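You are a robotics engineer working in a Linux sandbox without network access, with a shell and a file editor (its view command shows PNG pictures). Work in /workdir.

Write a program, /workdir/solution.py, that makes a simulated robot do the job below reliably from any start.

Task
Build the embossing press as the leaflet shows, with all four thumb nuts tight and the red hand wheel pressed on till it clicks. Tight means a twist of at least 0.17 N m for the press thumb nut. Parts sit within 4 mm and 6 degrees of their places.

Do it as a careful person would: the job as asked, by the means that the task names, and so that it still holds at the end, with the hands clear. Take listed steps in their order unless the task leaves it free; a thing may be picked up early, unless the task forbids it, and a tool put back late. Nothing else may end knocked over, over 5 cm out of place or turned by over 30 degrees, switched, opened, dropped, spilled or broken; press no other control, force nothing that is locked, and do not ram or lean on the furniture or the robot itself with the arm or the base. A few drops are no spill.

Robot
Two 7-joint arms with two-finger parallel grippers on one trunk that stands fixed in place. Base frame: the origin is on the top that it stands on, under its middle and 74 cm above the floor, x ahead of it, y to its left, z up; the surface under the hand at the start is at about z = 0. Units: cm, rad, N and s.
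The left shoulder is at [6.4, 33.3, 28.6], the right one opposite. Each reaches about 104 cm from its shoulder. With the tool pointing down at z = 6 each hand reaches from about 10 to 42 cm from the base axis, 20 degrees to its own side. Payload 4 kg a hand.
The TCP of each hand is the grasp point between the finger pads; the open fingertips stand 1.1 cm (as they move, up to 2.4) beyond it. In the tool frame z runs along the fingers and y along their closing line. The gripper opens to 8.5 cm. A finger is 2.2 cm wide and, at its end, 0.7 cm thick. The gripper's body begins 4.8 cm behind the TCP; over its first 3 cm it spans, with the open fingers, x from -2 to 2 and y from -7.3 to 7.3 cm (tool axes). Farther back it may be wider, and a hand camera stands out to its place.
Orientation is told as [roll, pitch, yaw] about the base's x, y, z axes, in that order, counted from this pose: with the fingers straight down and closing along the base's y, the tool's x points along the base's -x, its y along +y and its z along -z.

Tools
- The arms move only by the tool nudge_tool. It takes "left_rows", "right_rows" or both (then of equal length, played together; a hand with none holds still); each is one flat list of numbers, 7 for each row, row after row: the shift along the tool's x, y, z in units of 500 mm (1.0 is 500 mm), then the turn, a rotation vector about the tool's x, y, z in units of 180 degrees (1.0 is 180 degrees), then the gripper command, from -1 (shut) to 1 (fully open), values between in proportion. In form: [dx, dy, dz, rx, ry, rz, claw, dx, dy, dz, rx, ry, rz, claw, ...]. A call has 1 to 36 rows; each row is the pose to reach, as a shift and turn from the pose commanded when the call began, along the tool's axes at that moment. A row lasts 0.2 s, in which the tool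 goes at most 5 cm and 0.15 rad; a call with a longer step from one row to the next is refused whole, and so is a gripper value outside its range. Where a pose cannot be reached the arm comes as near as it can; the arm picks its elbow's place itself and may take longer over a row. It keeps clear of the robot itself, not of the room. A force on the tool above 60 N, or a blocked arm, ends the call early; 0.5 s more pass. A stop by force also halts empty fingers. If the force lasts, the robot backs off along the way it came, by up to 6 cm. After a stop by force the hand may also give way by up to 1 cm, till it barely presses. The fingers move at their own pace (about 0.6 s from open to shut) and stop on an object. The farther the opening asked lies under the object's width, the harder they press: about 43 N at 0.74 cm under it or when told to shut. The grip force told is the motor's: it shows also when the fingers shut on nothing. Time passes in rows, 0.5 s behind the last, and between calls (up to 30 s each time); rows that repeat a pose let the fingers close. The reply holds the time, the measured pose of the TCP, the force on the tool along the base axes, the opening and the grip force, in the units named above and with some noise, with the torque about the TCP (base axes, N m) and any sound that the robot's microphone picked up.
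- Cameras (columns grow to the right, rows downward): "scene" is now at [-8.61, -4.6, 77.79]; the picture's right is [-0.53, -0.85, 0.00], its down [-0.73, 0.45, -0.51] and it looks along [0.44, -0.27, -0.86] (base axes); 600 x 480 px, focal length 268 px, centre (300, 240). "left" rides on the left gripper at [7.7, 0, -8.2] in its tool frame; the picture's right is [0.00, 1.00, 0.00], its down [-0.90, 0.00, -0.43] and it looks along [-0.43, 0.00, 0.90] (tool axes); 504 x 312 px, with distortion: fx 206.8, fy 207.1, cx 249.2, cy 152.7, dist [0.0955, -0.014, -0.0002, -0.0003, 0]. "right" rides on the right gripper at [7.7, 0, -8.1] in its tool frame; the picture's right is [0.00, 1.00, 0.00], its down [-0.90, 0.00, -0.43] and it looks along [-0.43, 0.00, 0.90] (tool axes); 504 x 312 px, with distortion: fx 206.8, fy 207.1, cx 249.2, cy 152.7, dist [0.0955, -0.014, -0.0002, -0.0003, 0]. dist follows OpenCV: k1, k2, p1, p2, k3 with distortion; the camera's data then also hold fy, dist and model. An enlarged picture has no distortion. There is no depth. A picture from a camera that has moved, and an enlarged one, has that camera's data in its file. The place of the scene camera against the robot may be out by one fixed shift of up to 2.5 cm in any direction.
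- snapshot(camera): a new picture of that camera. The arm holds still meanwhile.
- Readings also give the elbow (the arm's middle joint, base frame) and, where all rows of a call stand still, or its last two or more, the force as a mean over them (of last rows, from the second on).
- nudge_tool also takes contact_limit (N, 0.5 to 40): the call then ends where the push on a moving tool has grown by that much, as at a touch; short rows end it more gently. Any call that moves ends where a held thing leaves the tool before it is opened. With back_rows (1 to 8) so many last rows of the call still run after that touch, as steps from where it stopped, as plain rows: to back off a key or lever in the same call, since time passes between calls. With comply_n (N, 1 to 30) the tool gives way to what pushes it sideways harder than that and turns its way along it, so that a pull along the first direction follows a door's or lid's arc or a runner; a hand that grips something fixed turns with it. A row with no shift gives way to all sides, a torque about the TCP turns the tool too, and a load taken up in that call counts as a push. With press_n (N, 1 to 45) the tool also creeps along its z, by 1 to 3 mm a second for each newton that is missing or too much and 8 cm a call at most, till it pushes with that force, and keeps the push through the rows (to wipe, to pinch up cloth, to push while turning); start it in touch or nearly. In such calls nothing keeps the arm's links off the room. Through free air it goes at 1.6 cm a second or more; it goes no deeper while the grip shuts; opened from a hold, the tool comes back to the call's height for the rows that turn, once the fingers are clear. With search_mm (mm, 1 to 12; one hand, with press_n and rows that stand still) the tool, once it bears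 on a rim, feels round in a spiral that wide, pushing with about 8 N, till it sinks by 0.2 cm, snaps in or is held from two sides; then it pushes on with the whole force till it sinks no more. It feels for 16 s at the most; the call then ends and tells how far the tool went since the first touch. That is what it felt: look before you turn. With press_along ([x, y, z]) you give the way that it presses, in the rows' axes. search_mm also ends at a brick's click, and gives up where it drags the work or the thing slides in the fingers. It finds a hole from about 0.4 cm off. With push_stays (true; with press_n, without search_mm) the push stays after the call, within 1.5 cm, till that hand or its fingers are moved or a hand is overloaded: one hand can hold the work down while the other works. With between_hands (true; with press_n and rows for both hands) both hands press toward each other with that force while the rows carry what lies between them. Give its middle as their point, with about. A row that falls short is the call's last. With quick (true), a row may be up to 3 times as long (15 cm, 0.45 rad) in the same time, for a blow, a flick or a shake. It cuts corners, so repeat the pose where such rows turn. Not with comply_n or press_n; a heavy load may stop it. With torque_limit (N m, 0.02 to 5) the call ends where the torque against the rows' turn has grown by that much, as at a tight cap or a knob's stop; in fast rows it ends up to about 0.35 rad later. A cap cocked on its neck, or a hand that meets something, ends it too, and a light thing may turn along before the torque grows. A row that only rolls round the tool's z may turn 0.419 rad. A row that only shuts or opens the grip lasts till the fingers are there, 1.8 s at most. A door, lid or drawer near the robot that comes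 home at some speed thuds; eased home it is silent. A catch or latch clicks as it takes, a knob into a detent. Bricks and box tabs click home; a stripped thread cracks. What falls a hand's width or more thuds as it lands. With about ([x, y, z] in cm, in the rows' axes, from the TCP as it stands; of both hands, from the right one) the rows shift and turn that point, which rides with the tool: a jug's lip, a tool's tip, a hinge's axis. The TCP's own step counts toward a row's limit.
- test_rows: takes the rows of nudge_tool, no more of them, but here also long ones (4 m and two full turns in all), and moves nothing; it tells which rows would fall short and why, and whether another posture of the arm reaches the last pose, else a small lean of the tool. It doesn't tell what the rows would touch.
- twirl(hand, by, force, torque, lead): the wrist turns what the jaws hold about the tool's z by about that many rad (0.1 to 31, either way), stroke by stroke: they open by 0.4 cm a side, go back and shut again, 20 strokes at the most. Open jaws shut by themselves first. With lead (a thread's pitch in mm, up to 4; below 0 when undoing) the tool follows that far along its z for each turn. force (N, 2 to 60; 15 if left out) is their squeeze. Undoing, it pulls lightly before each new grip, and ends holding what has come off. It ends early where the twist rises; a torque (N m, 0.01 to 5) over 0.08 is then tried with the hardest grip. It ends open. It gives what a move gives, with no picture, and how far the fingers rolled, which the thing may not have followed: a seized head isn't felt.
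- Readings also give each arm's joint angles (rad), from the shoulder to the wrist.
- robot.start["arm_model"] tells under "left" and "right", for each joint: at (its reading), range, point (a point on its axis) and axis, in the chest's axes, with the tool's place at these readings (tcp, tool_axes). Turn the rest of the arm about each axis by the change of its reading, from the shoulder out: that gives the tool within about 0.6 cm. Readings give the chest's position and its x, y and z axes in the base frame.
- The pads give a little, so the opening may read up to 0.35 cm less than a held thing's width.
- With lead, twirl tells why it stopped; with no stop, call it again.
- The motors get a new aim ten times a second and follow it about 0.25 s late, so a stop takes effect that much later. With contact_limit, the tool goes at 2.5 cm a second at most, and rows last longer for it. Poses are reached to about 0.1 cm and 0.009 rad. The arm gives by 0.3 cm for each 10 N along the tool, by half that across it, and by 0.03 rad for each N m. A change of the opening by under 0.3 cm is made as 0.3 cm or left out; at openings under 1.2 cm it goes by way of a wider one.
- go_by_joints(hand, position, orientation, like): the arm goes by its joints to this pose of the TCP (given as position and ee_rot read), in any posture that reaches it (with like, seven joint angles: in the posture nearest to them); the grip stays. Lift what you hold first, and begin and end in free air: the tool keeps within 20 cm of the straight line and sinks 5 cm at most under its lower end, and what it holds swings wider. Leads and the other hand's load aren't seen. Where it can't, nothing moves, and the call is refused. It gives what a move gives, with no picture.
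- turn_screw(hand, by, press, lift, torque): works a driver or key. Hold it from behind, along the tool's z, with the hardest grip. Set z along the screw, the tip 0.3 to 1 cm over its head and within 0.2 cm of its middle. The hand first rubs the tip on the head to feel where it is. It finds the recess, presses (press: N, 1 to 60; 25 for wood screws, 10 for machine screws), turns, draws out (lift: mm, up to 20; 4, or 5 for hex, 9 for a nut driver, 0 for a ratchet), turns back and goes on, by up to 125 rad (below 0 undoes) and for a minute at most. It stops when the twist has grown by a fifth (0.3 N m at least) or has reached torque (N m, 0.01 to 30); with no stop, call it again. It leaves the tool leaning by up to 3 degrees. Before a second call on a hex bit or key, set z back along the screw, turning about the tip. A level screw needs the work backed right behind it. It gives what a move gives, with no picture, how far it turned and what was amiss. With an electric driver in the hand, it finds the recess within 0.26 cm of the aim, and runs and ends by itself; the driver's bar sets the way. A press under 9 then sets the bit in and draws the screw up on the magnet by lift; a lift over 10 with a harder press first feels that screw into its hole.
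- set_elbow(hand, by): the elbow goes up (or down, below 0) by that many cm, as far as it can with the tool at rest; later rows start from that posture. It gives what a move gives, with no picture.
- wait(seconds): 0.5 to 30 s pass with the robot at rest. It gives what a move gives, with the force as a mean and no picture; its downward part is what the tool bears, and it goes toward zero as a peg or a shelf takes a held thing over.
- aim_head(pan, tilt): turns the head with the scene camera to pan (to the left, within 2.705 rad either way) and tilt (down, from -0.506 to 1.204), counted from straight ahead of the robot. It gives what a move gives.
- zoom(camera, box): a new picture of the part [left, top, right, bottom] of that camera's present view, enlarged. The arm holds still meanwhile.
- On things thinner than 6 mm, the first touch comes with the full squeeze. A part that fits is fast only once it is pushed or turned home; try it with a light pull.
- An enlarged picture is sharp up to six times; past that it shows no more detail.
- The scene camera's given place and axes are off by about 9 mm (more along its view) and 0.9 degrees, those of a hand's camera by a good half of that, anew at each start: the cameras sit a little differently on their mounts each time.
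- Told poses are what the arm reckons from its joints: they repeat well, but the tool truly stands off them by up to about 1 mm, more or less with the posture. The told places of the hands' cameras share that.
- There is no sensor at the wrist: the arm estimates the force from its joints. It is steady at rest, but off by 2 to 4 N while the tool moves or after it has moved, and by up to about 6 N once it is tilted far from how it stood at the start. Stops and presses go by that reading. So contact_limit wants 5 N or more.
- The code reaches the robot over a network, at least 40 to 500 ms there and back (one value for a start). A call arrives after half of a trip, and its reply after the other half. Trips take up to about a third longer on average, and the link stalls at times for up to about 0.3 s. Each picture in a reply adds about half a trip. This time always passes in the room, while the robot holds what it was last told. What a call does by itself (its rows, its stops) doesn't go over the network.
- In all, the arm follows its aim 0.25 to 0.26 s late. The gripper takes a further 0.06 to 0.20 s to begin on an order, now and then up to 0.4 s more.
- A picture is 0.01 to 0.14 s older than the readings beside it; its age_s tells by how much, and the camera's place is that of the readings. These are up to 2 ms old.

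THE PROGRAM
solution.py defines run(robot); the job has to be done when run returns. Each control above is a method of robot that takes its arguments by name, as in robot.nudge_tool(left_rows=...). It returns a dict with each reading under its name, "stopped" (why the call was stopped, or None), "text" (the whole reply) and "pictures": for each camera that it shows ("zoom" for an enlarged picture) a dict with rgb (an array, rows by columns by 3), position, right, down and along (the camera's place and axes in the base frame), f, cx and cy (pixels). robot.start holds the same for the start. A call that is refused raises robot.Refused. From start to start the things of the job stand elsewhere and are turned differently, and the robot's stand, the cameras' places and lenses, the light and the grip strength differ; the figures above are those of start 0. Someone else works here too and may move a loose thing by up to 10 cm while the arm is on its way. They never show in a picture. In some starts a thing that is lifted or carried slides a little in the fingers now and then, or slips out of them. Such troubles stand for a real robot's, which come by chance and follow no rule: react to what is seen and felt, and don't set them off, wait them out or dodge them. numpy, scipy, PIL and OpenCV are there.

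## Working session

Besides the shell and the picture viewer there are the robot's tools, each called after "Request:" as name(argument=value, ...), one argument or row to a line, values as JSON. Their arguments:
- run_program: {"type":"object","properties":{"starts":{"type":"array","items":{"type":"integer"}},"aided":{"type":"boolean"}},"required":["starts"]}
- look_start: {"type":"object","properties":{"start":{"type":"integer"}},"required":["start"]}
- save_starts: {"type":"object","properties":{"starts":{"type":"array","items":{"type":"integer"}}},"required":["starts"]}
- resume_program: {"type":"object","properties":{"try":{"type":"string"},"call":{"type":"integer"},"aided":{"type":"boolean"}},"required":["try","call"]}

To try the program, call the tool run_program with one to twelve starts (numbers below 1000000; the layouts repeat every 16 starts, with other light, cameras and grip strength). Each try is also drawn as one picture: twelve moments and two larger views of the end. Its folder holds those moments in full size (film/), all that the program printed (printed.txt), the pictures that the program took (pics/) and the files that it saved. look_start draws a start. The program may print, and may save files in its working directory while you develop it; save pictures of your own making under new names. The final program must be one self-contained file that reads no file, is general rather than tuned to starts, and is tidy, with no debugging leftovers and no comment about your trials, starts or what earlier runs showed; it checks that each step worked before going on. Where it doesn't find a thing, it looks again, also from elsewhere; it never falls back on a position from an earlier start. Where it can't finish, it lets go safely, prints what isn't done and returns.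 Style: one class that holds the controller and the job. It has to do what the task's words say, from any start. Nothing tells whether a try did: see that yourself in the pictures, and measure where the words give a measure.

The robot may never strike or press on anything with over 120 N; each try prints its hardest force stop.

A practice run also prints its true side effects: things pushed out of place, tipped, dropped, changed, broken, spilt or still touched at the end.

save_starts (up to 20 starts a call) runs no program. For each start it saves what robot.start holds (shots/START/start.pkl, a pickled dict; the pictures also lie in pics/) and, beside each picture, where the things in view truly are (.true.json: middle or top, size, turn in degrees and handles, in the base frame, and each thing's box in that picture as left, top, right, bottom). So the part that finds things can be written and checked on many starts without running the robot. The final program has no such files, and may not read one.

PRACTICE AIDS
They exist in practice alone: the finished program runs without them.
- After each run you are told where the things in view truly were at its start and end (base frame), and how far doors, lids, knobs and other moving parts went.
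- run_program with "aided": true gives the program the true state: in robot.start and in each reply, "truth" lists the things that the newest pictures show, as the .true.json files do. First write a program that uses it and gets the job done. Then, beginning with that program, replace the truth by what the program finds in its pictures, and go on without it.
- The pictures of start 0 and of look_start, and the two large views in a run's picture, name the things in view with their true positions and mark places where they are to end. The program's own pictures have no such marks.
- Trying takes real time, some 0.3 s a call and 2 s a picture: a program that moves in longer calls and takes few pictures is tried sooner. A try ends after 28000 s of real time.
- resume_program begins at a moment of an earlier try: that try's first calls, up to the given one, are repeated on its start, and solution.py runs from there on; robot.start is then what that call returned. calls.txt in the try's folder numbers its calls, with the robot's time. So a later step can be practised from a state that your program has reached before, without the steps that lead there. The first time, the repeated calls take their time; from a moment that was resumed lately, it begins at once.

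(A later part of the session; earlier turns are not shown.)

```bash
cd /workdir; cat src/f_job.py
```

```text
# ---------------------------------------------------------------- the controller and the job

HANDS = ("left", "right")
ROW_UNITS = np.array([50, 50, 50, np.pi, np.pi, np.pi])
SAFE_HEIGHT = 21.0
RIM_HEIGHT = 2.0
TRIES = 16
NUT_TORQUE = 0.25


class PressBuilder:
    """Finds the kit with a hand camera and builds the press step by step. A step that goes wrong raises
    RuntimeError and is then tried afresh."""

    def __init__(self, robot):
        self.robot, self.state = robot, robot.start
        chest_axes = Rotation.from_matrix(np.transpose(self.state["chest axes"])).as_matrix()
        chest = pose(self.state["chest position"], chest_axes)
        self.arms = {hand: arm_from(self.state["arm_model"][hand], chest) for hand in HANDS}
        self.opening = {hand: OPEN for hand in HANDS}
        scene = self.state["pictures"]["scene"]
        self.middle = scene["position"] - scene["along"] * scene["position"][2] / scene["along"][2]
        self.hand, self.helper = sorted(HANDS, key=lambda hand: apart(self.arms[hand].foot, self.middle))
        self.arm = self.arms[self.hand]
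        self.foot = self.arm.foot
        self.middle[0] = max(self.middle[0], self.foot[0] + 22)
        first = self.state["pictures"][self.hand]
        self.optics = Record(f=first["f"], centre=np.array([first["cx"], first["cy"]]), dist=first["dist"],
                             size=np.array(first["rgb"].shape[1::-1]), mount=inv(self.tool()) @ camera_pose(first))
        self.lens, self.wood, self.rounds = np.eye(4), None, []
        self.things, self.press, self.station = [], None, None
        self.held, self.grips, self.heard = None, None, ""

    # ------------------------------------------------------------ moving

    def order(self, name, **arguments):
        """Gives the robot an order; tells why it stopped early, if it did."""
        self.state = getattr(self.robot, name)(**arguments)
        self.heard += "".join(line for line in self.state["text"].splitlines() if line.startswith("heard"))
        if self.press and "passed its limit" in self.state["text"]:
            self.press.lost = True
        if self.held and ("left the tool" in self.state["text"] or self.width() < self.grips.width - 0.7):
            thing, self.held = self.held, None
            thing.pose, thing.lost = self.tool() @ thing.in_hand, True
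            raise RuntimeError(f"the {thing.name} slipped out of the fingers")
        return self.state["stopped"]

    def reading(self, name, hand=None):
        return np.array(self.state[f"{hand or self.hand}_{name}"], float)

    def width(self):
        return float(self.reading("grip_width"))

    def tool(self, hand=None):
        axes = Rotation.from_euler("xyz", self.reading("ee_rot", hand)).as_matrix()
        return pose(self.reading("position", hand), axes) @ DOWN

    def follow(self, poses, hand=None, **feel):
        """Plays tool poses as rows. With options that feel for a touch, it tells whether there was one."""
        hand = hand or self.hand
        start, claw = self.tool(hand), 2 * self.opening[hand] / OPEN - 1
        while poses:
            steps = [vector_of(inv(start) @ T) for T in poses[:36]]
            rows = [np.r_[v / ROW_UNITS, claw] for v in itertools.takewhile(lambda v: v[3:] @ v[3:] < 8, steps)]
            stopped = self.order("nudge_tool", **{f"{hand}_rows": np.ravel(rows).tolist()}, **feel)
            if stopped and not feel:
                raise RuntimeError(stopped)
            if stopped:
                return True
            start, poses = poses[len(rows) - 1], poses[len(rows):]
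        return False

    def move(self, goal, pace=3.0, hand=None, **feel):
        return self.follow(between(self.tool(hand), goal, pace) + [goal], hand, **feel)

    def glide(self, way, **options):
        return self.move(pose(way) @ self.tool(), **options)

    def push(self, way, force, **options):
        self.follow([self.tool()] * 12, press_n=force, press_along=(way @ self.tool()[:3, :3]).tolist(), **options)

    def settle(self, goal, pace=1.0):
        """Moves in free air, and corrects what is left over."""
        for _ in range(3):
            self.move(goal, pace)
            miss = vector_of(inv(self.tool()) @ goal)
            if np.linalg.norm(miss[:3]) < 0.025 and np.linalg.norm(miss[3:]) < 0.003:
                break
        if np.linalg.norm(miss[:3]) > 0.3 or np.linalg.norm(miss[3:]) > 0.04:
            raise RuntimeError("the arm fell short of a pose")

    def jaws(self, opening, hand=None):
        self.opening[hand or self.hand] = opening
        self.follow([self.tool(hand)], hand)

    def rise(self, height, hand=None):
        here = self.tool(hand)
        if here[2, 3] < height - 0.3:
            self.move(shift(z=height - here[2, 3]) @ here, hand=hand)

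    def approach(self, goal, pace=3.0, hand=None):
        """Moves among the things on the table, ready to stop at a touch."""
        if self.move(goal, pace, hand, contact_limit=14):
            raise RuntimeError("the hand met something")

    def swing(self, hand, goal, joints):
        """Goes to a pose by the joints; tells whether the arm found a way."""
        try:
            stopped = self.order("go_by_joints", hand=hand, position=goal[:3, 3].tolist(), like=joints.tolist(),
                                 orientation=Rotation.from_matrix((goal @ DOWN)[:3, :3]).as_euler("xyz").tolist())
        except self.robot.Refused:
            return False
        if stopped:
            raise RuntimeError(stopped)
        return True

    def travel(self, goal, then=(), hand=None, opening=None):
        """Goes up and over everything to a pose, in a posture that also suits the poses that follow."""
        hand = hand or self.hand
        arm, height = self.arms[hand], SAFE_HEIGHT
        if self.held:
            load = apply(self.held.in_hand, KINDS[self.held.name].shape.corners)
            height += max(0, np.linalg.norm(load, axis=1).max() - 4)
        lifted = shift(z=max(0, height - goal[2, 3])) @ goal
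        for above in (lifted, hanging(lifted)):
            cost, joints = postures(arm, [[above, goal, *then]])
            if np.isfinite(cost[0]):
                break
        else:
            raise RuntimeError("a pose is out of reach")
        self.rise(height, hand)
        if not self.swing(hand, above, joints[0]):
            for T in (hanging(self.tool(hand)), hanging(above), above):
                if not self.swing(hand, T, joints[0] if T is above else postures(arm, [[T]])[1][0]):
                    self.move(T, hand=hand)
        if np.linalg.norm((self.tool(hand) - above)[:3, 3]) > 1.5:
            raise RuntimeError("the arm did not arrive")
        if opening is not None:
            self.opening[hand] = opening
        (self.move if goal[2, 3] > SAFE_HEIGHT - 3 else self.approach)(goal, hand=hand)

    def headroom(self, poses):
        """How much higher each tool pose must be for the hand and its part to pass over everything."""
        shape = KINDS[self.held.name].shape
        body = np.r_[hand_shape(OPEN).points[::5], apply(self.held.in_hand, shape.points[::3])]
        points = body @ poses[:, :3, :3].transpose(0, 2, 1) + poses[:, None, :3, 3]
        ground = np.full(points.shape[:2], RIM_HEIGHT)
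        for thing in self.things:
            if thing is not self.held:
                level = on_table(thing.pose)
                p = apply(inv(level), points)[..., :2]
                for solid in joined([(KINDS[thing.name].shape, inv(level) @ thing.pose)]).solids:
                    over = ((p > solid.low[:2] - 1.8) & (p < solid.high[:2] + 1.8)).all(axis=-1)
                    ground[over] = np.maximum(ground[over], solid.high[2])
        return (ground + 1.0 - points[..., 2]).max(axis=1)

    def carry(self, goal):
        """Brings the held part to a tool pose, no higher than the things on the way ask for."""
        thing, start = self.held, self.tool()
        if self.glide(1.5 * Z, pace=0.5, contact_limit=13):
            self.move(start, pace=0.5)
            thing.lost = True
            self.let_go(6 * Z)
            raise RuntimeError(f"the {thing.name} is stuck")
        for poses in [] if self.press.lost else routes(self.tool(), goal):
            needed, k = poses[:, 2, 3] + self.headroom(poses), np.arange(len(poses))
            poses[:, 2, 3] = (needed - 2.5 * np.maximum(np.abs(k[:, None] - k) - 1, 0)).max(axis=1)
            if leeway(self.arm, self.reading("joint angles"), poses) > 0.05:
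                first = 0 if poses[0, 2, 3] > self.tool()[2, 3] else 1
                self.follow(along([self.tool(), *poses[first:], goal], 3.0) + [goal])
                return
        self.travel(goal)

    # ------------------------------------------------------------ seeing

    def look(self, points):
        """A picture from the working hand, enlarged to hold the points."""
        optics = self.optics
        p = apply(inv(self.tool() @ optics.mount @ self.lens), points)
        xy = p[:, :2] / np.maximum(p[:, 2:], 0.5)
        r2 = np.minimum((xy ** 2).sum(axis=1, keepdims=True), 2.5)
        pixels = xy * (1 + optics.dist[0] * r2 + optics.dist[1] * r2 ** 2) * optics.f + optics.centre
        low, high = np.clip([pixels.min(axis=0) - 8, pixels.max(axis=0) + 8], 0, optics.size)
        half = optics.size / 2 * max(0.2, *(high - low) / optics.size)
        middle = np.clip((low + high) / 2, half, optics.size - half)
        reply = self.robot.zoom(camera=self.hand, box=np.rint([*middle - half, *middle + half]).astype(int).tolist())
        picture = reply["pictures"]["zoom"]
        if self.wood is None:
            self.wood = wood_colour(picture["rgb"])
        view = make_view(picture, self.lens, self.wood, [(hand_shape(round(min(OPEN, self.width()), 1)), self.tool())])
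        view.tool = view.told @ inv(optics.mount)
        return view

    def look_at(self, target, distance, radius, blockers=(), unlike=()):
        """Brings the camera over a place, past the blockers and away from the views unlike, and takes a picture that
        wide around it. Gives None if the place is out of reach."""
        eye = self.optics.mount
        axes = [(turn(Z, yaw) @ turn(Y, 0.445 - lean) @ DOWN)[:3, :3] for lean in (0.1, 0.3, 0.55) for yaw in ALL_ROUND]
        eyes = np.array([target - distance * R @ eye[:3, 2] for R in axes])
        poses = [pose(place - R @ eye[:3, 3], R) for place, R in zip(eyes, axes)]
        cost, joints = postures(self.arm, [[T] for T in poses])
        cost += 0.2 * np.abs(joints - self.reading("joint angles")).max(axis=1) + np.repeat([0, 0.2, 1], len(ALL_ROUND))
        for view in unlike:
            cost += 3 * np.exp(-(apart(eyes, view.camera[:3, 3]) / 14) ** 2)
        for shape, T in blockers:
            cost += [3 * hidden(shape, T, place, target + ring(1.5, 0, n=6)).mean() for place in eyes]
        while np.isfinite(cost.min()):
            try:
                self.travel(poses[cost.argmin()], opening=OPEN)
            except RuntimeError:
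                cost[apart(eyes, eyes[cost.argmin()]) < 12] = np.inf
            else:
                return self.look(target + ring(radius, 0))
        return None

    def model(self, thing):
        """What a thing looks like now: the base goes with the firm parts that are built on it."""
        if thing is not self.press:
            return KINDS[thing.name]
        firm = [(KINDS[t.name].shape, t.seat.pose) for t in self.things if t.seat and t.name in FIRM]
        built = {"shape": joined(firm), "colour": "dark or teal", "sure": 0.72} if firm[1:] else {}
        return Record(**vars(KINDS["base"]) | built)

    def around(self, thing, place=None):
        """The shapes and poses of the other things near a thing, or near a place."""
        place = middle_of(thing) if place is None else place
        return [(KINDS[t.name].shape, t.pose) for t in self.things
                if t is not thing and not t.lost and apart(middle_of(t), place) < 22
                and not (thing is self.press and t.seat and t.name in FIRM)]

    def set_pose(self, thing, T):
        """Notes where a thing is; what is built on the base goes with it."""
        thing.pose = T
        if thing is self.press:
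            for other in self.things:
                if other.seat:
                    other.pose = T @ other.seat.pose

    def in_work_area(self, places):
        clear = apart(places[:, None], self.arm.posts).min(axis=1, initial=np.inf) > 9
        return clear & (apart(places, self.middle) < 65) & (places[:, 0] > 0)

    def sweep(self):
        """Places from which the whole work area is seen."""
        bearing = np.arctan2(*(self.middle - self.foot)[1::-1])
        places = [self.foot + turn(Z, bearing + a)[:3, 0] * r for r in (33, 55) for a in (0, -0.8, 0.8, -1.5, 1.5)]
        return [place for place in places if place[0] > 0]

    def note(self, view, names):
        """Spots parts of these kinds in their trays, and keeps the likeliest sightings that do not overlap."""
        seen = [t for t in self.things if t.name in names]
        kept = [t for t in self.things if t.name not in names]
        for name in names:
            for fit in spot(view, KINDS[name], shift(z=KINDS[name].rest), self.in_work_area, NEEDED[name] + 2):
                seen.append(new_thing(name, fit.pose, fit.score))
        for thing in sorted(seen, key=lambda t: -t.score + 0.3 * (t.name == "nut")):
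            if (thing.score > 0.7 and self.count(thing.name, kept) < NEEDED[thing.name]
                    and not any(covers(t, thing) or covers(thing, t) for t in kept)):
                kept.append(thing)
        self.things = kept

    def count(self, name, things=None):
        return sum(t.name == name for t in (self.things if things is None else things))

    def survey(self, names, first):
        """Looks over the table, from the first places on, until all parts of these kinds have been seen."""
        for k, target in enumerate([*first, *self.sweep()[:5]]):
            wanted = [name for name in names if k < len(first) or self.count(name) < NEEDED[name]]
            view = self.look_at(target * (1, 1, 0), 40, 20) if wanted else None
            if view:
                self.note(view, wanted)

    def sightings(self, thing, view, levels, area):
        """The likeliest poses of a thing in a view, however it lies on tops at these levels, leaving out what is
        known to be something else."""
        part = self.model(thing)
        known = [(outline_of(t.name), t.pose) for t in self.things
                 if t is not thing and not t.lost and KINDS[t.name].colour == part.colour]

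        def free(places):
            return area(places) & in_sight(view, places, known)

        fits = [fit for level in levels for lie in part.lies for fit in spot(view, part, shift(z=level) @ lie, free, 2)]
        return sorted(fits, key=lambda fit: -fit.score)

    def examine(self, thing, guess):
        """Looks at a place from two sides and gives the best fit of the thing there, level or leaning."""
< truncated lines 290-574 >
...if len(thing.tried) % 5 == 4:
            return self.drag(thing, ground[1])
        for bite, risk in ((1.2, 0), (0.4, 6)):
            for grips, turned in spare_grips(thing.name, thing.pose, bite):
                fallen = angle_between(turned[:3, 2], Z)
                homes = [(twins(thing.name, thing.home), -8)] if fallen < 0.5 else []
                for poses, cost in [self.spare_poses(thing.name, turned, *ground), *homes]:
                    ends = [[shift(z=4) @ T, T] for T in poses]
                    options.append((risk + cost + self.plan(thing, grips, ends).cost + 7 * fallen, grips, ends))
        cost, grips, ends = min(options, key=lambda option: option[0])
        self.put_down(self.take(thing, grips, lambda: ends)[-1])
        thing.tried.clear()

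    # ------------------------------------------------------------ building in

    def tool_for(self, place, height):
        """The tool pose that holds the part this high over its seat."""
        return self.press.pose @ place @ shift(z=height) @ inv(self.held.in_hand)

    def height_over(self, place):
        return (inv(self.press.pose @ place) @ self.tool() @ self.held.in_hand)[2, 3]

    def lower(self, target):
        """Lowers the held part into its seat; if it catches, the hand feels round for the way in. Tells whether the
        part got home."""
        down = -(self.press.pose @ target.pose)[:3, 2]
        self.glide((self.height_over(target.pose) + 0.45) * down, pace=0.15, contact_limit=7)
        if self.height_over(target.pose) > target.home:
            self.push(down, 9, search_mm=4)
        if self.height_over(target.pose) < target.home:
            return True
        self.glide(-0.25 * down)
        return False

    def aim(self, target, height):
        """Looks at the held part and the press, and brings the part to that height over its seat."""
        view = self.observe()
        if view and target.name == "die":
            bed = self.track_bed(view)
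            target.pose = min(twins("die", bed.seat.pose @ POCKET), key=lambda T: np.abs(T - target.pose).max())
        if view:
            self.settle(self.tool_for(target.pose, height))
        return view is not None

    def ways_in(self, target):
        """For each way round that a part fits its seat: its pose where the way in begins, and in the seat."""
        top = target.entry + 1.5
        if target.name != "wheel":
            top = max(top, PRESS_HEIGHT + 0.6 - target.pose[2, 3] - KINDS[target.name].shape.corners[:, 2].min())
        return [[T @ shift(z=top), T] for T in twins(target.name, self.press.pose @ target.pose)]

    def insert(self, thing, target):
        """Takes an upright part and puts it into its seat."""
        path = self.take(thing, GRIPS[thing.name], lambda: self.ways_in(target))
        top = (inv(path[1]) @ path[0])[2, 3]
        target = seat(thing.name, inv(self.press.pose) @ path[-1], target.entry, target.home)
        way_out, self.heard = path[-1][:3, 2], ""
        self.carry(self.tool_for(target.pose, top))
        seen, height = top < target.entry + 2 or self.aim(target, target.entry + 0.8), target.entry + 0.3
        for _ in range(5):
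            seen = seen and self.aim(target, height)
            if seen and self.lower(target):
                thing.seat, thing.pose = target, self.press.pose @ target.pose
                self.let_go(6 * way_out)
                return
            height = self.height_over(target.pose)
        self.glide((top - self.height_over(target.pose)) * way_out, pace=0.7)
        raise RuntimeError(f"the {thing.name} did not go in" if seen else f"the {thing.name} or the press was not seen")

    def fit_part(self, target):
        """Builds in the nearest loose part of the seat's kind, wherever and however it lies, and gives that part."""
        place = self.press.pose @ target.pose
        mates = [t for t in self.things if t.name == target.name]
        for thing in mates:
            if thing.seat and apart(thing.pose[:3, 3], place[:3, 3]) < 1:
                return thing
        thing = min((t for t in mates if not t.seat), key=lambda t: apart(middle_of(t), place[:3, 3]) - 100 * t.lost)
        for _ in range(6):
            if thing.lost:
                self.find(thing)
            aside, height, angle = misfit(thing.name, thing.pose, place)
            if aside < 0.6 and -0.5 < height < target.home + 0.1 and angle < 0.09:
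                thing.seat = Record(**vars(target))
                return thing
            if thing.pose[2, 2] > 0.88 and self.plan(thing, GRIPS[thing.name], self.ways_in(target)).hindrance < 9:
                self.insert(thing, target)
                self.inspect(thing)
                return thing
            self.set_aside(thing)
        raise RuntimeError(f"the {thing.name} could not be laid ready")

    def centre_bed(self):
        """Checks that the bed still lies in the middle of the press, and slides it back if not."""
        for _ in range(3):
            view = self.look_at(self.press.pose[:3, 3] + 6 * Z, 28, 9)
            if not self.track_press(view):
                raise RuntimeError("the press is not where it was")
            bed = self.track_bed(view)
            next(t for t in self.things if t.name == "die").seat.pose = bed.seat.pose @ POCKET
            off = bed.seat.pose[1, 3]
            if abs(off) < 0.2:
                return
            self.reach(bed, GRIPS["bed"], lambda: [[bed.pose]])
            self.jaws(0)
            self.glide(-off * self.press.pose[:3, 1], pace=0.1, contact_limit=15)
            self.jaws(GRIPS["bed"].opening)
            self.glide(6 * Z)
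            bed.seat.pose[1, 3] = 0
            self.set_pose(self.press, self.press.pose)
        raise RuntimeError("the bed does not stay in the middle")

    def fit_nut(self, target):
        """Puts a nut on its rod and spins it down till the twist is reached."""
        nut, grips = self.fit_part(target), GRIPS["nut"]
        holds = [target.pose @ shift(z=0.4) @ G for G in grips.poses]
        cost, joints = postures(self.arm, [[self.press.pose @ H] for H in holds])
        hold = holds[np.argmin(cost + 0.1 * np.abs(joints - self.reading("joint angles")).max(axis=1))]
        self.travel(shift(z=6) @ self.press.pose @ hold, [self.press.pose @ hold], opening=grips.opening)
        if not self.track_press(self.look(padded(corners_of(self.press), 0.5))):
            raise RuntimeError("the press is not where it was")
        goal = self.press.pose @ hold
        self.settle(shift(z=2.5) @ goal, pace=2)
        if self.move(goal, pace=0.5, contact_limit=8):
            raise RuntimeError("the fingers met something beside the nut")
        for _ in range(7):
            self.move(flat(*goal[:3, 3], heading(self.tool())) @ DOWN)
            stopped = self.order("twirl", hand=self.hand, by=31, force=15, torque=NUT_TORQUE, lead=1.0)
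            if stopped:
                break
        self.glide(6 * Z)
        if self.inspect(nut) > 0.25 or "rose to the torque" not in (stopped or ""):
            raise RuntimeError("the nut is not down and tight")

    def fit_wheel(self, target):
        """Puts the wheel on its shaft, backs the press with the other hand and pushes on the cap till it clicks."""
        self.fit_part(target)
        T = self.press.pose
        out = T[:3, 0]
        leaning = (turn(Y, np.pi / 4) @ DOWN)[:3, :3]
        back, front = turn(Z, np.pi)[:3, :3] @ leaning, leaning @ turn(Z, np.pi)[:3, :3]
        brace = T @ pose((-4.8, 0, 7.6) - back @ (1.1, 0, tip_length(4.5)), back)
        push = T @ pose((8.15, 0, 7.3) - front @ (-1.1, 0, tip_length(0)), front)
        if np.abs(self.tool() - push)[:3, :3].max() > 0.3 or self.tool()[2, 3] > 15:
            self.travel(pose(5 * out) @ push, [push])
        self.jaws(0)
        self.travel(pose(-3 * out) @ brace, [brace], self.helper, opening=4.5)
        self.move(pose(-0.6 * out) @ brace, 1, self.helper)
        self.move(pose(0.8 * out) @ brace, 0.1, self.helper, contact_limit=8)
        self.settle(pose(1.2 * out) @ push)
        self.glide(-2.2 * out, pace=0.12, contact_limit=7)
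        for force in (26, 34, 42):
            self.push(-out, force)
            if self.clicked():
                break
        self.move(pose(5 * out) @ push, 1)
        self.move(pose(-4 * out) @ brace, 1, self.helper)
        if not self.clicked():
            self.press.lost = True
            raise RuntimeError("the wheel did not click")

    def clicked(self):
        return "snap" in self.heard or "click" in self.heard

    # ------------------------------------------------------------ setting up

    def choose_station(self, view):
        """A free place between the parts where the hand can work straight down, the wheel's side facing away
        from the helping arm."""
        here = self.press.pose[:3, 3]
        ground = np.array(grid(np.arange(-30, 30, 0.5), np.arange(-30, 30, 0.5), [0.6])) + here
        seen = in_sight(view, ground, [(make_shape([box(8.2, 8, (0, 14))]), self.press.pose)])
        taken = ground[seen & (sample(cv2.blur(view.colours["wood"], (5, 5)), project(view, ground)) < 0.2)]
        places = np.array(grid(np.arange(-18, 18.5), np.arange(-18, 18.5), [0])) + here
        room = KDTree(taken[:, :2]).query(places[:, :2])[0]
        cost = (8 * np.maximum(10.8 - room, 0) + np.maximum(12.5 - room, 0) + 0.1 * apart(places, here)
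                + 2 * np.maximum(30 - apart(places, self.foot), 0)
                + outside_of(np.vstack([corners_of(t) for t in self.things]), places))
        best = places[cost.argmin()]
        side = np.cross(Z, best - self.foot)
        side *= np.sign(side @ (best - self.arms[self.helper].foot))
        return flat(*best, np.arctan2(side[1], side[0]))

    def at_station(self):
        aside, _, angle = misfit("base", self.press.pose, self.station)
        return aside < 1.5 and angle < 0.15

    def shift_base(self):
        """Takes the base by a wall and brings it toward the station, turning it as far as one grip allows."""
        def ends(share):
            T = self.press.pose
            angle = share * wrap(yaw_of(self.station) - yaw_of(T))
            return [[flat(*T[:3, 3] + (self.station - T)[:3, 3] * min(1, 2 * s), yaw_of(T) + angle * s)
                     for s in np.linspace(0, 1, 7)]]

        for hold, share in (("wall faces", 1), ("wall faces", 0.6), ("wall faces", 0.3), ("wall ends", 0)):
            if np.isfinite(self.plan(self.press, GRIPS[hold], ends(share), 16).cost):
                break
        path = self.take(self.press, GRIPS[hold], lambda: ends(share), 16)
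        lift = shift(z=0.8 if share else 0.1)
        self.follow(along([self.tool()] + [lift @ T @ inv(self.press.in_hand) for T in path], 0.8, 0.06))
        self.set_base_down()
        self.recheck(self.press)

    def set_base_down(self):
        T = self.tool() @ self.press.in_hand
        self.glide(-T[2, 3] * Z, pace=0.2, contact_limit=18)
        self.set_pose(self.press, on_table(T))
        self.let_go(-13 * self.tool()[:3, 2])

    def find_base(self):
        """Clears the other arm away, finds the base from high up and gauges the camera on it."""
        for hand in HANDS:
            self.rise(30, hand)
        foot = self.arms[self.helper].foot
        self.travel(flat(foot[0] + 35, foot[1], 32, QUARTER) @ DOWN, hand=self.helper)
        self.things, self.press = [], None
        self.note(self.look_at(self.middle, 45, 60), ["base"])
        self.survey(["base"], [])
        base = self.things[0] if self.things else new_thing("base", pose(self.middle), 0)
        if not self.things:
            self.find(base)
        self.things, self.press, base.seat = [base], base, seat("base", np.eye(4))
        self.calibrate()

    def find_parts(self):
        """Finds all loose parts, looks closely at the doubtful ones, and chooses where to build."""
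        self.things = [self.press]
        wide = self.look_at(self.press.pose[:3, 3], 45, 40)
        self.note(wide, ["frame", "block", "top plate", "wheel"])
        groups = [[middle_of(t) for t in self.things if t.name in group]
                  for group in (("frame", "block"), ("top plate", "wheel"))]
        self.things = [self.press]
        self.survey(list(KINDS)[1:], [np.mean(group, axis=0) for group in groups if group])
        for name in KINDS:
            missing = NEEDED[name] - self.count(name)
            self.things += [new_thing(name, pose(self.middle + 20 * Z), 0) for _ in range(missing)]
        for thing in self.things[1:]:
            thing.lost = thing.score < 0.9
        for thing in self.things:
            if thing.lost:
                self.find(thing)
            thing.home = thing.pose
        self.station = self.choose_station(wide)

    def set_up_base(self):
        """Puts the base where both hands can work on it."""
        for _ in range(6):
            if not self.at_station():
                self.shift_base()
            if self.at_station():
                self.calibrate()
                if self.at_station():
                    return
        raise RuntimeError("the base could not be set up")

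    # ------------------------------------------------------------ the job

    def clear_hands(self):
        """Puts back what is held and lifts both hands clear."""
        if self.held and self.held is self.press:
            self.set_base_down()
        elif self.held:
            self.put_down(self.held.origin)
        elif self.grips and not self.opening[self.hand]:
            self.jaws(self.grips.opening)
        for hand in HANDS:
            self.rise(25, hand)

    def attempt(self, job):
        """Does one step, starting afresh after each setback; tells whether it worked."""
        for k in range(TRIES):
            try:
                if k:
                    self.clear_hands()
                    if self.press and self.press.lost:
                        self.find(self.press)
                job()
                return True
            except Exception as setback:
                print(f"Setback: {setback}.")
        return False

    def steps(self):
        yield "find the base", self.find_base
        yield "find the parts", self.find_parts
        yield "set up the base", self.set_up_base
        for target in SEATS:
            job = {"nut": self.fit_nut, "wheel": self.fit_wheel}.get(target.name, self.fit_part)
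            yield f"fit the {target.name}", functools.partial(job, target)
            if target.name == "drive roller":
                yield "centre the bed", self.centre_bed

    def build(self):
        todo = list(self.steps())
        while todo and self.attempt(todo[0][1]):
            todo.pop(0)
        self.attempt(self.clear_hands)
        print("Not done: " + ", ".join(title for title, _ in todo) + "." if todo else "The press is built.")


def run(robot):
    PressBuilder(robot).build()
```

```bash
cd /workdir/runs; cat 043_start124/log.txt | cut -c1-220 | head -130
```

```text
   0    0.0 === 0 find the base cpu 1
   7   11.4 survey base=1.02
  25   49.8   calibration 6 [ 0.31 -0.36 0.28 -0.06 0.52 -0.07] 0.0004
  25   49.8 === 1 find the parts cpu 6
  34   69.0 survey base=1.02 wheel=1.75 steel=1.13 top p=1.10 frame=1.09 block=1.08 block=1.06 frame=1.03 bed=1.01 nut=1.29 die=0.91 nut=1.19 nut=1.14 nut=1.08 drive=0.71
  34   69.0 find drive roller [ 36.25 -67.56  2.4  89.1  0. ]
  40   85.8   examine drive roller [ 36.25 -67.56  2.4  89.1  0. ] -> [ 36.82 -67.63  2.44 88.47  0. ] trust 1.06 ev 525
  40   85.8 found drive roller [ 36.82 -67.63  2.4  88.47  0. ]
  40   85.8 station [ 34.7  -41.87  0.  -107.15  0. ] 30.05 from [ 24.7 -39.87  0.  32.36  0. ]
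  40   85.8 === 2 set up the base cpu 21
  44  101.8   recheck base trust [0.96] score 0.89 [-0.03 0.  -0. ]
  50  115.0 take base 1.00 (0.94) lean 6.70 radial 24.02
  56  130.6   recheck base trust [0.98] score 0.91 [-0.1 -0.19 0.01]
  75  170.7   calibration 6 [ 0.31 -0.39 0.3 -0.16 0.46 0.12] 0.0006
  75  170.7 === 3 fit the frame cpu 25
  78  176.5   recheck frame trust [0.97 0.43] score 0.97 [-0.04 -0.06 -0. ]
  84  187.6 take frame 7.20 (7.2) lean 0.17 radial 37.73
  87  195.4   track frame trust 1.08 sup [0.92] [ 0.04 0.03 0.02 0.  -0.  -0. ]
  87  195.4   track press trust 1.03 sup [0.88] [ 0.01 0.  0.  -0.  0.  0. ]
  93  217.3 lower frame True 0 0.00
  96  219.6   track frame trust 0.95 sup [0.81 0.81] [0.05 0.02 0.01 0.  0.  0. ]
  96  219.6 === 4 fit the frame cpu 26
 100  228.6   recheck frame trust [1.05 0.38] score 1.05 [-0.04 -0.03 -0. ]
 106  239.4 take frame 7.20 (7.2) lean 0.37 radial 42.87
 108  242.8 # nudge_tool | row 5: the held thing left the tool
 108  242.8 PRINT Setback: the frame slipped out of the fingers.
 110  246.3 === 4 fit the frame cpu 27
 110  246.3 find frame [ 21.45 -70.06  4.84 86.67  0.41]
 116  255.8   examine frame [ 21.45 -70.06  4.84 86.67  0.41] -> [ 19.58 -73.55  0.51 88.36  0. ] trust 1.09 ev 759
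 116  255.8 found frame [ 19.58 -73.55  0.6  88.36  0. ]
 116  255.8   plan frame 7.20 cost 5.34 hindrance 5
 116  255.8   plan frame 7.20 cost 5.34 hindrance 5
 119  274.7   recheck frame trust [1.1 0.5] score 1.10 [ 0.01 -0.04 0. ]
 125  285.8 take frame 7.20 (7.2) lean 11.58 radial 42.90
 128  293.6   track frame trust 1.07 sup [0.56 0.52 0.91] [ 0.26 -0.01 0.56 -0.  0.  0. ]
 128  293.6   track press trust 1.17 sup [0.9] [-0.12 0.01 -0.  -0.  0.  -0. ]
 133  306.2 # nudge_tool | the right : [-0.09, -0.24, -2.13] / row 12: SANK
 134  307.2 lower frame False 1 11.10 9.00
 135  307.2   track frame trust 1.04 sup [0.88] [-0.02 -0.  -0.02 -0.01 0.  0. ]
 135  307.2   track press trust 1.24 sup [0.9] [ 0.  -0.01 -0.01 -0.  0.  -0. ]
 140  325.3 # nudge_tool | the right : [0.01, -0.26, -8.02]
 141  326.4 lower frame False 1 9.13 1.11
 142  326.4   track frame trust 1.02 sup [0.87 0.87] [ 0.01 -0.01 -0.03 0.  0.03 -0. ]
 142  326.4   track press trust 1.17 sup [0.84 0.84] [ 0.03 0.01 -0.03 -0.  0.  -0. ]
 147  349.8 # nudge_tool | the right : [-0.04, -0.1, -0.14]
 147  349.8 lower frame True 1 1.00 -0.20
 150  352.7   track frame trust 1.00 sup [0.85 0.85] [-0.01 -0.17 0.03 0.  0.  0.01]
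 150  352.7 === 5 fit the steel roller cpu 39
 154  361.1   recheck steel roller trust [0.97 0.25] score 0.97 [-0.02 -0.72 -0.02]
 160  371.4 take steel roller 3.00 (3.0) lean 0.33 radial 40.82
 163  379.1   track steel roller trust 1.04 sup [0.85 0.85] [ 0.16 0.01 0.  -0.  0.01 0. ]
 163  379.1   track press trust 1.18 sup [0.86 0.86] [ 0.18 -0.05 0.01 -0.  -0.  0. ]
 167  383.4   track steel roller trust 0.98 sup [0.82 0.82] [ 0.01 -0.  -0.01 -0.  0.  0. ]
 167  383.4   track press trust 1.18 sup [0.87 0.87] [-0.01 0.06 0.01 -0.  -0.  -0. ]
 171  398.4 lower steel roller True 0 0.01
 174  400.8   track steel roller trust 1.02 sup [0.79 0.79] [ 0.03 -0.01 0.14 0.  -0.  -0. ]
 174  400.8 === 6 fit the bed cpu 41
 178  420.0   recheck bed trust [0.99 0.27 0.58 0.26] score 0.99 [0.08 0.03 0. ]
 184  431.8 take bed 5.60 (5.6) lean 11.29 radial 22.78
 188  445.1   track bed trust 0.27 sup [0.23 0.23 0.25] [ 0.01 0.  -0.  -0.  -0.  0. ]
 189  446.8 PRINT Setback: the bed or the press was not seen.
 189  446.8 put down [ 31.13 -20.62  1.4  83.25  0. ]
 197  468.6 === 6 fit the bed cpu 43
 197  468.6 find bed [ 31.18 -20.56  1.48 82.88  0.41]
 203  483.5   examine bed [ 31.18 -20.56  1.48 82.88  0.41] -> [ 31.25 -19.34  1.67 93.92  4.72] trust 1.05 ev 1361
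 203  483.5 found bed [ 31.25 -19.34  1.73 93.92  4.72]
 203  483.5   plan bed 5.60 cost 7.08 hindrance 5
 203  483.5   plan bed 5.60 cost 7.08 hindrance 5
 207  515.5   recheck bed trust [1.03 0.3 0.57 0.41] score 1.03 [0.03 0.02 0. ]
 213  526.9 take bed 5.64 (5.6) lean 11.53 radial 22.87
 217  540.1   track bed trust 1.05 sup [0.89] [ 0.05 0.04 0.01 -0.  0.01 0. ]
 217  540.1   track press trust 0.77 sup [0.16 0.23 0.55] [ 2.93 -1.19 -0.06 -0.  -0.  -0.08]
 220  545.6 PRINT Setback: the arm fell short of a pose.
 220  545.6 put down [ 31.23 -19.31  1.73 94.09  4.72]
 222  549.9 carry by joints
 229  579.0 === 6 fit the bed cpu 60
 229  579.0 find bed [ 31.16 -19.29  1.52 94.33  4.64]
 235  593.8   examine bed [ 31.16 -19.29  1.52 94.33  4.64] -> [ 30.94 -20.08  1.45 87.47  0. ] trust 1.00 ev 1259
 235  593.8 found bed [ 30.94 -20.08  1.4  87.47  0. ]
 235  593.8   plan bed 5.60 cost 11.94 hindrance 10
 235  593.8 set aside bed [ 30.94 -20.08  1.4  87.47  0. ]
 239  613.6   spare 0.00 cost 14.29
 239  613.6   spare 0.00 cost 14.29
 239  613.6   spare 0.00 cost 14.29
 242  629.1   recheck bed trust [0.92 0.29 0.66 0.31] score 0.92 [-0.03 -0.01 0. ]
 248  640.5 take bed 5.60 (5.6) lean 14.27 radial 28.50
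 248  640.5 put down [ 31.15 -20.71  1.4  83.18  0. ]
 254  654.5 find bed [ 31.18 -20.74  1.45 83.   0.4 ]
 261  669.9   examine bed [ 31.18 -20.74  1.45 83.   0.4 ] -> [ 31.11 -20.64  1.47 83.45  0.4 ] trust 1.05 ev 1303
 261  669.9 found bed [ 31.11 -20.64  1.45 83.45  0.4 ]
 264  692.1   recheck bed trust [1.02 0.25 0.58 0.25] score 1.02 [-0.02 0.02 -0. ]
 270  703.5 take bed 5.60 (5.6) lean 11.52 radial 22.78
 274  716.6   track bed trust 1.06 sup [0.9] [ 0.01 0.06 -0.  -0.  0.  0. ]
 274  716.6   track press trust 1.15 sup [0.41 0.83] [ 0.79 -0.03 -0.04 -0.  -0.  -0. ]
 278  721.7   track bed trust 0.92 sup [0.86 0.86] [-0.  0.01 -0.  -0.  0.  0. ]
 278  721.7   track press trust 1.03 sup [0.87 0.87] [-0.02 -0.03 0.01 -0.  -0.  -0. ]
 283  734.4 # nudge_tool | the right : [-0.13, 0.0, -0.31] / row 12: SANK
 283  734.4 lower bed True 1 0.37 0.05
 286  736.7   track bed trust 0.99 sup [0.6 0.84] [-0.16 0.03 0.19 -0.  -0.  -0.01]
 286  736.7 === 7 fit the die cpu 102
 290  746.9   recheck die trust [1.03 0.5 ] score 1.03 [-0.07 0.03 -0.01]
 296  757.7 take die 4.80 (4.8) lean 0.21 radial 36.51
 299  765.3   track die trust 0.82 sup [0.78 0.78] [ 0.05 0.  0.01 0.  0.  -0. ]
 299  765.3   track press trust 1.11 sup [0.81 0.81] [-0.02 0.1 -0.02 -0.  0.  0.01]
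 299  765.3   track bed trust 1.01 sup [0.86 0.86] [ 0.02 -0.38 0.  0.  0.  -0. ]
 299  765.3   bed at [ 0.02 -0.38]
 303  770.4   track die trust 0.96 sup [0.91] [ 0.02 -0.01 0.  0.  -0.  -0. ]
 303  770.4   track press trust 1.07 sup [0.77 0.77] [-0.  0.02 -0.  -0.  0.  0. ]
 303  770.4   track bed trust 0.96 sup [0.83 0.83] [ 0.01 -0.11 0.  0.  0.  -0. ]
 303  770.4   bed at [ 0.03 -0.49]
 307  776.2 lower die True 0 0.26
 310  778.5   track die trust 0.99 sup [0.77 0.94] [ 0.2  0.07 0.16 -0.  0.01 -0. ]
 310  778.5 === 8 fit the drive roller cpu 105
 314  787.9   recheck drive roller trust [1.05 0.36 0.94 0.3 ] score 0.93 [-0.05 -0.03 -0. ]
 320  798.8 take drive roller 3.00 (3.0) lean 0.16 radial 46.41
 323  806.4   track drive roller trust 1.09 sup [0.78 0.79] [ 0.07 0.04 0.02 0.  0.  -0. ]
 323  806.4   track press trust 1.18 sup [0.86 0.86] [ 0.02 -0.06 -0.  0.  -0.  -0.01]
 327  810.8   track drive roller trust 1.08 sup [0.78 0.8 ] [ 0. -0. 0. 0. 0. -0.]
 327  810.8   track press trust 1.18 sup [0.85 0.85] [-0.01 -0.03 -0.02 0.  -0.  -0. ]
 332  828.9 # nudge_tool | the right : [0.1, 0.01, 0.01] / row 12: SANK
 332  828.9 lower drive roller True 1 2.92 -0.05
 335  831.2   track drive roller trust 1.11 sup [0.85 0.85] [ 0.07 0.05 -0.05 0.  -0.  -0.01]
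 335  831.2 === 9 centre the bed cpu 107
 339  838.0   track press trust 1.17 sup [0.85 0.85] [-0.  0.09 -0.01 0.  -0.  -0. ]
 339  838.0   track bed trust 0.99 sup [0.91] [-0.02 0.13 0.  -0.  -0.  0. ]
 339  838.0   bed at [ 0.01 -0.36]
 339  838.0   plan bed 5.60 cost 1.73 hindrance 0.75
 342  847.2   recheck bed trust [0.96] score 0.89 [-0.01 0.02 -0. ]
 355  866.6   track press trust 1.15 sup [0.84 0.84] [ 0. -0. -0. -0. -0. -0.]
 355  866.6   track bed trust 1.05 sup [0.9] [-0.02 -0.02 0.  -0.  -0.  0. ]
```

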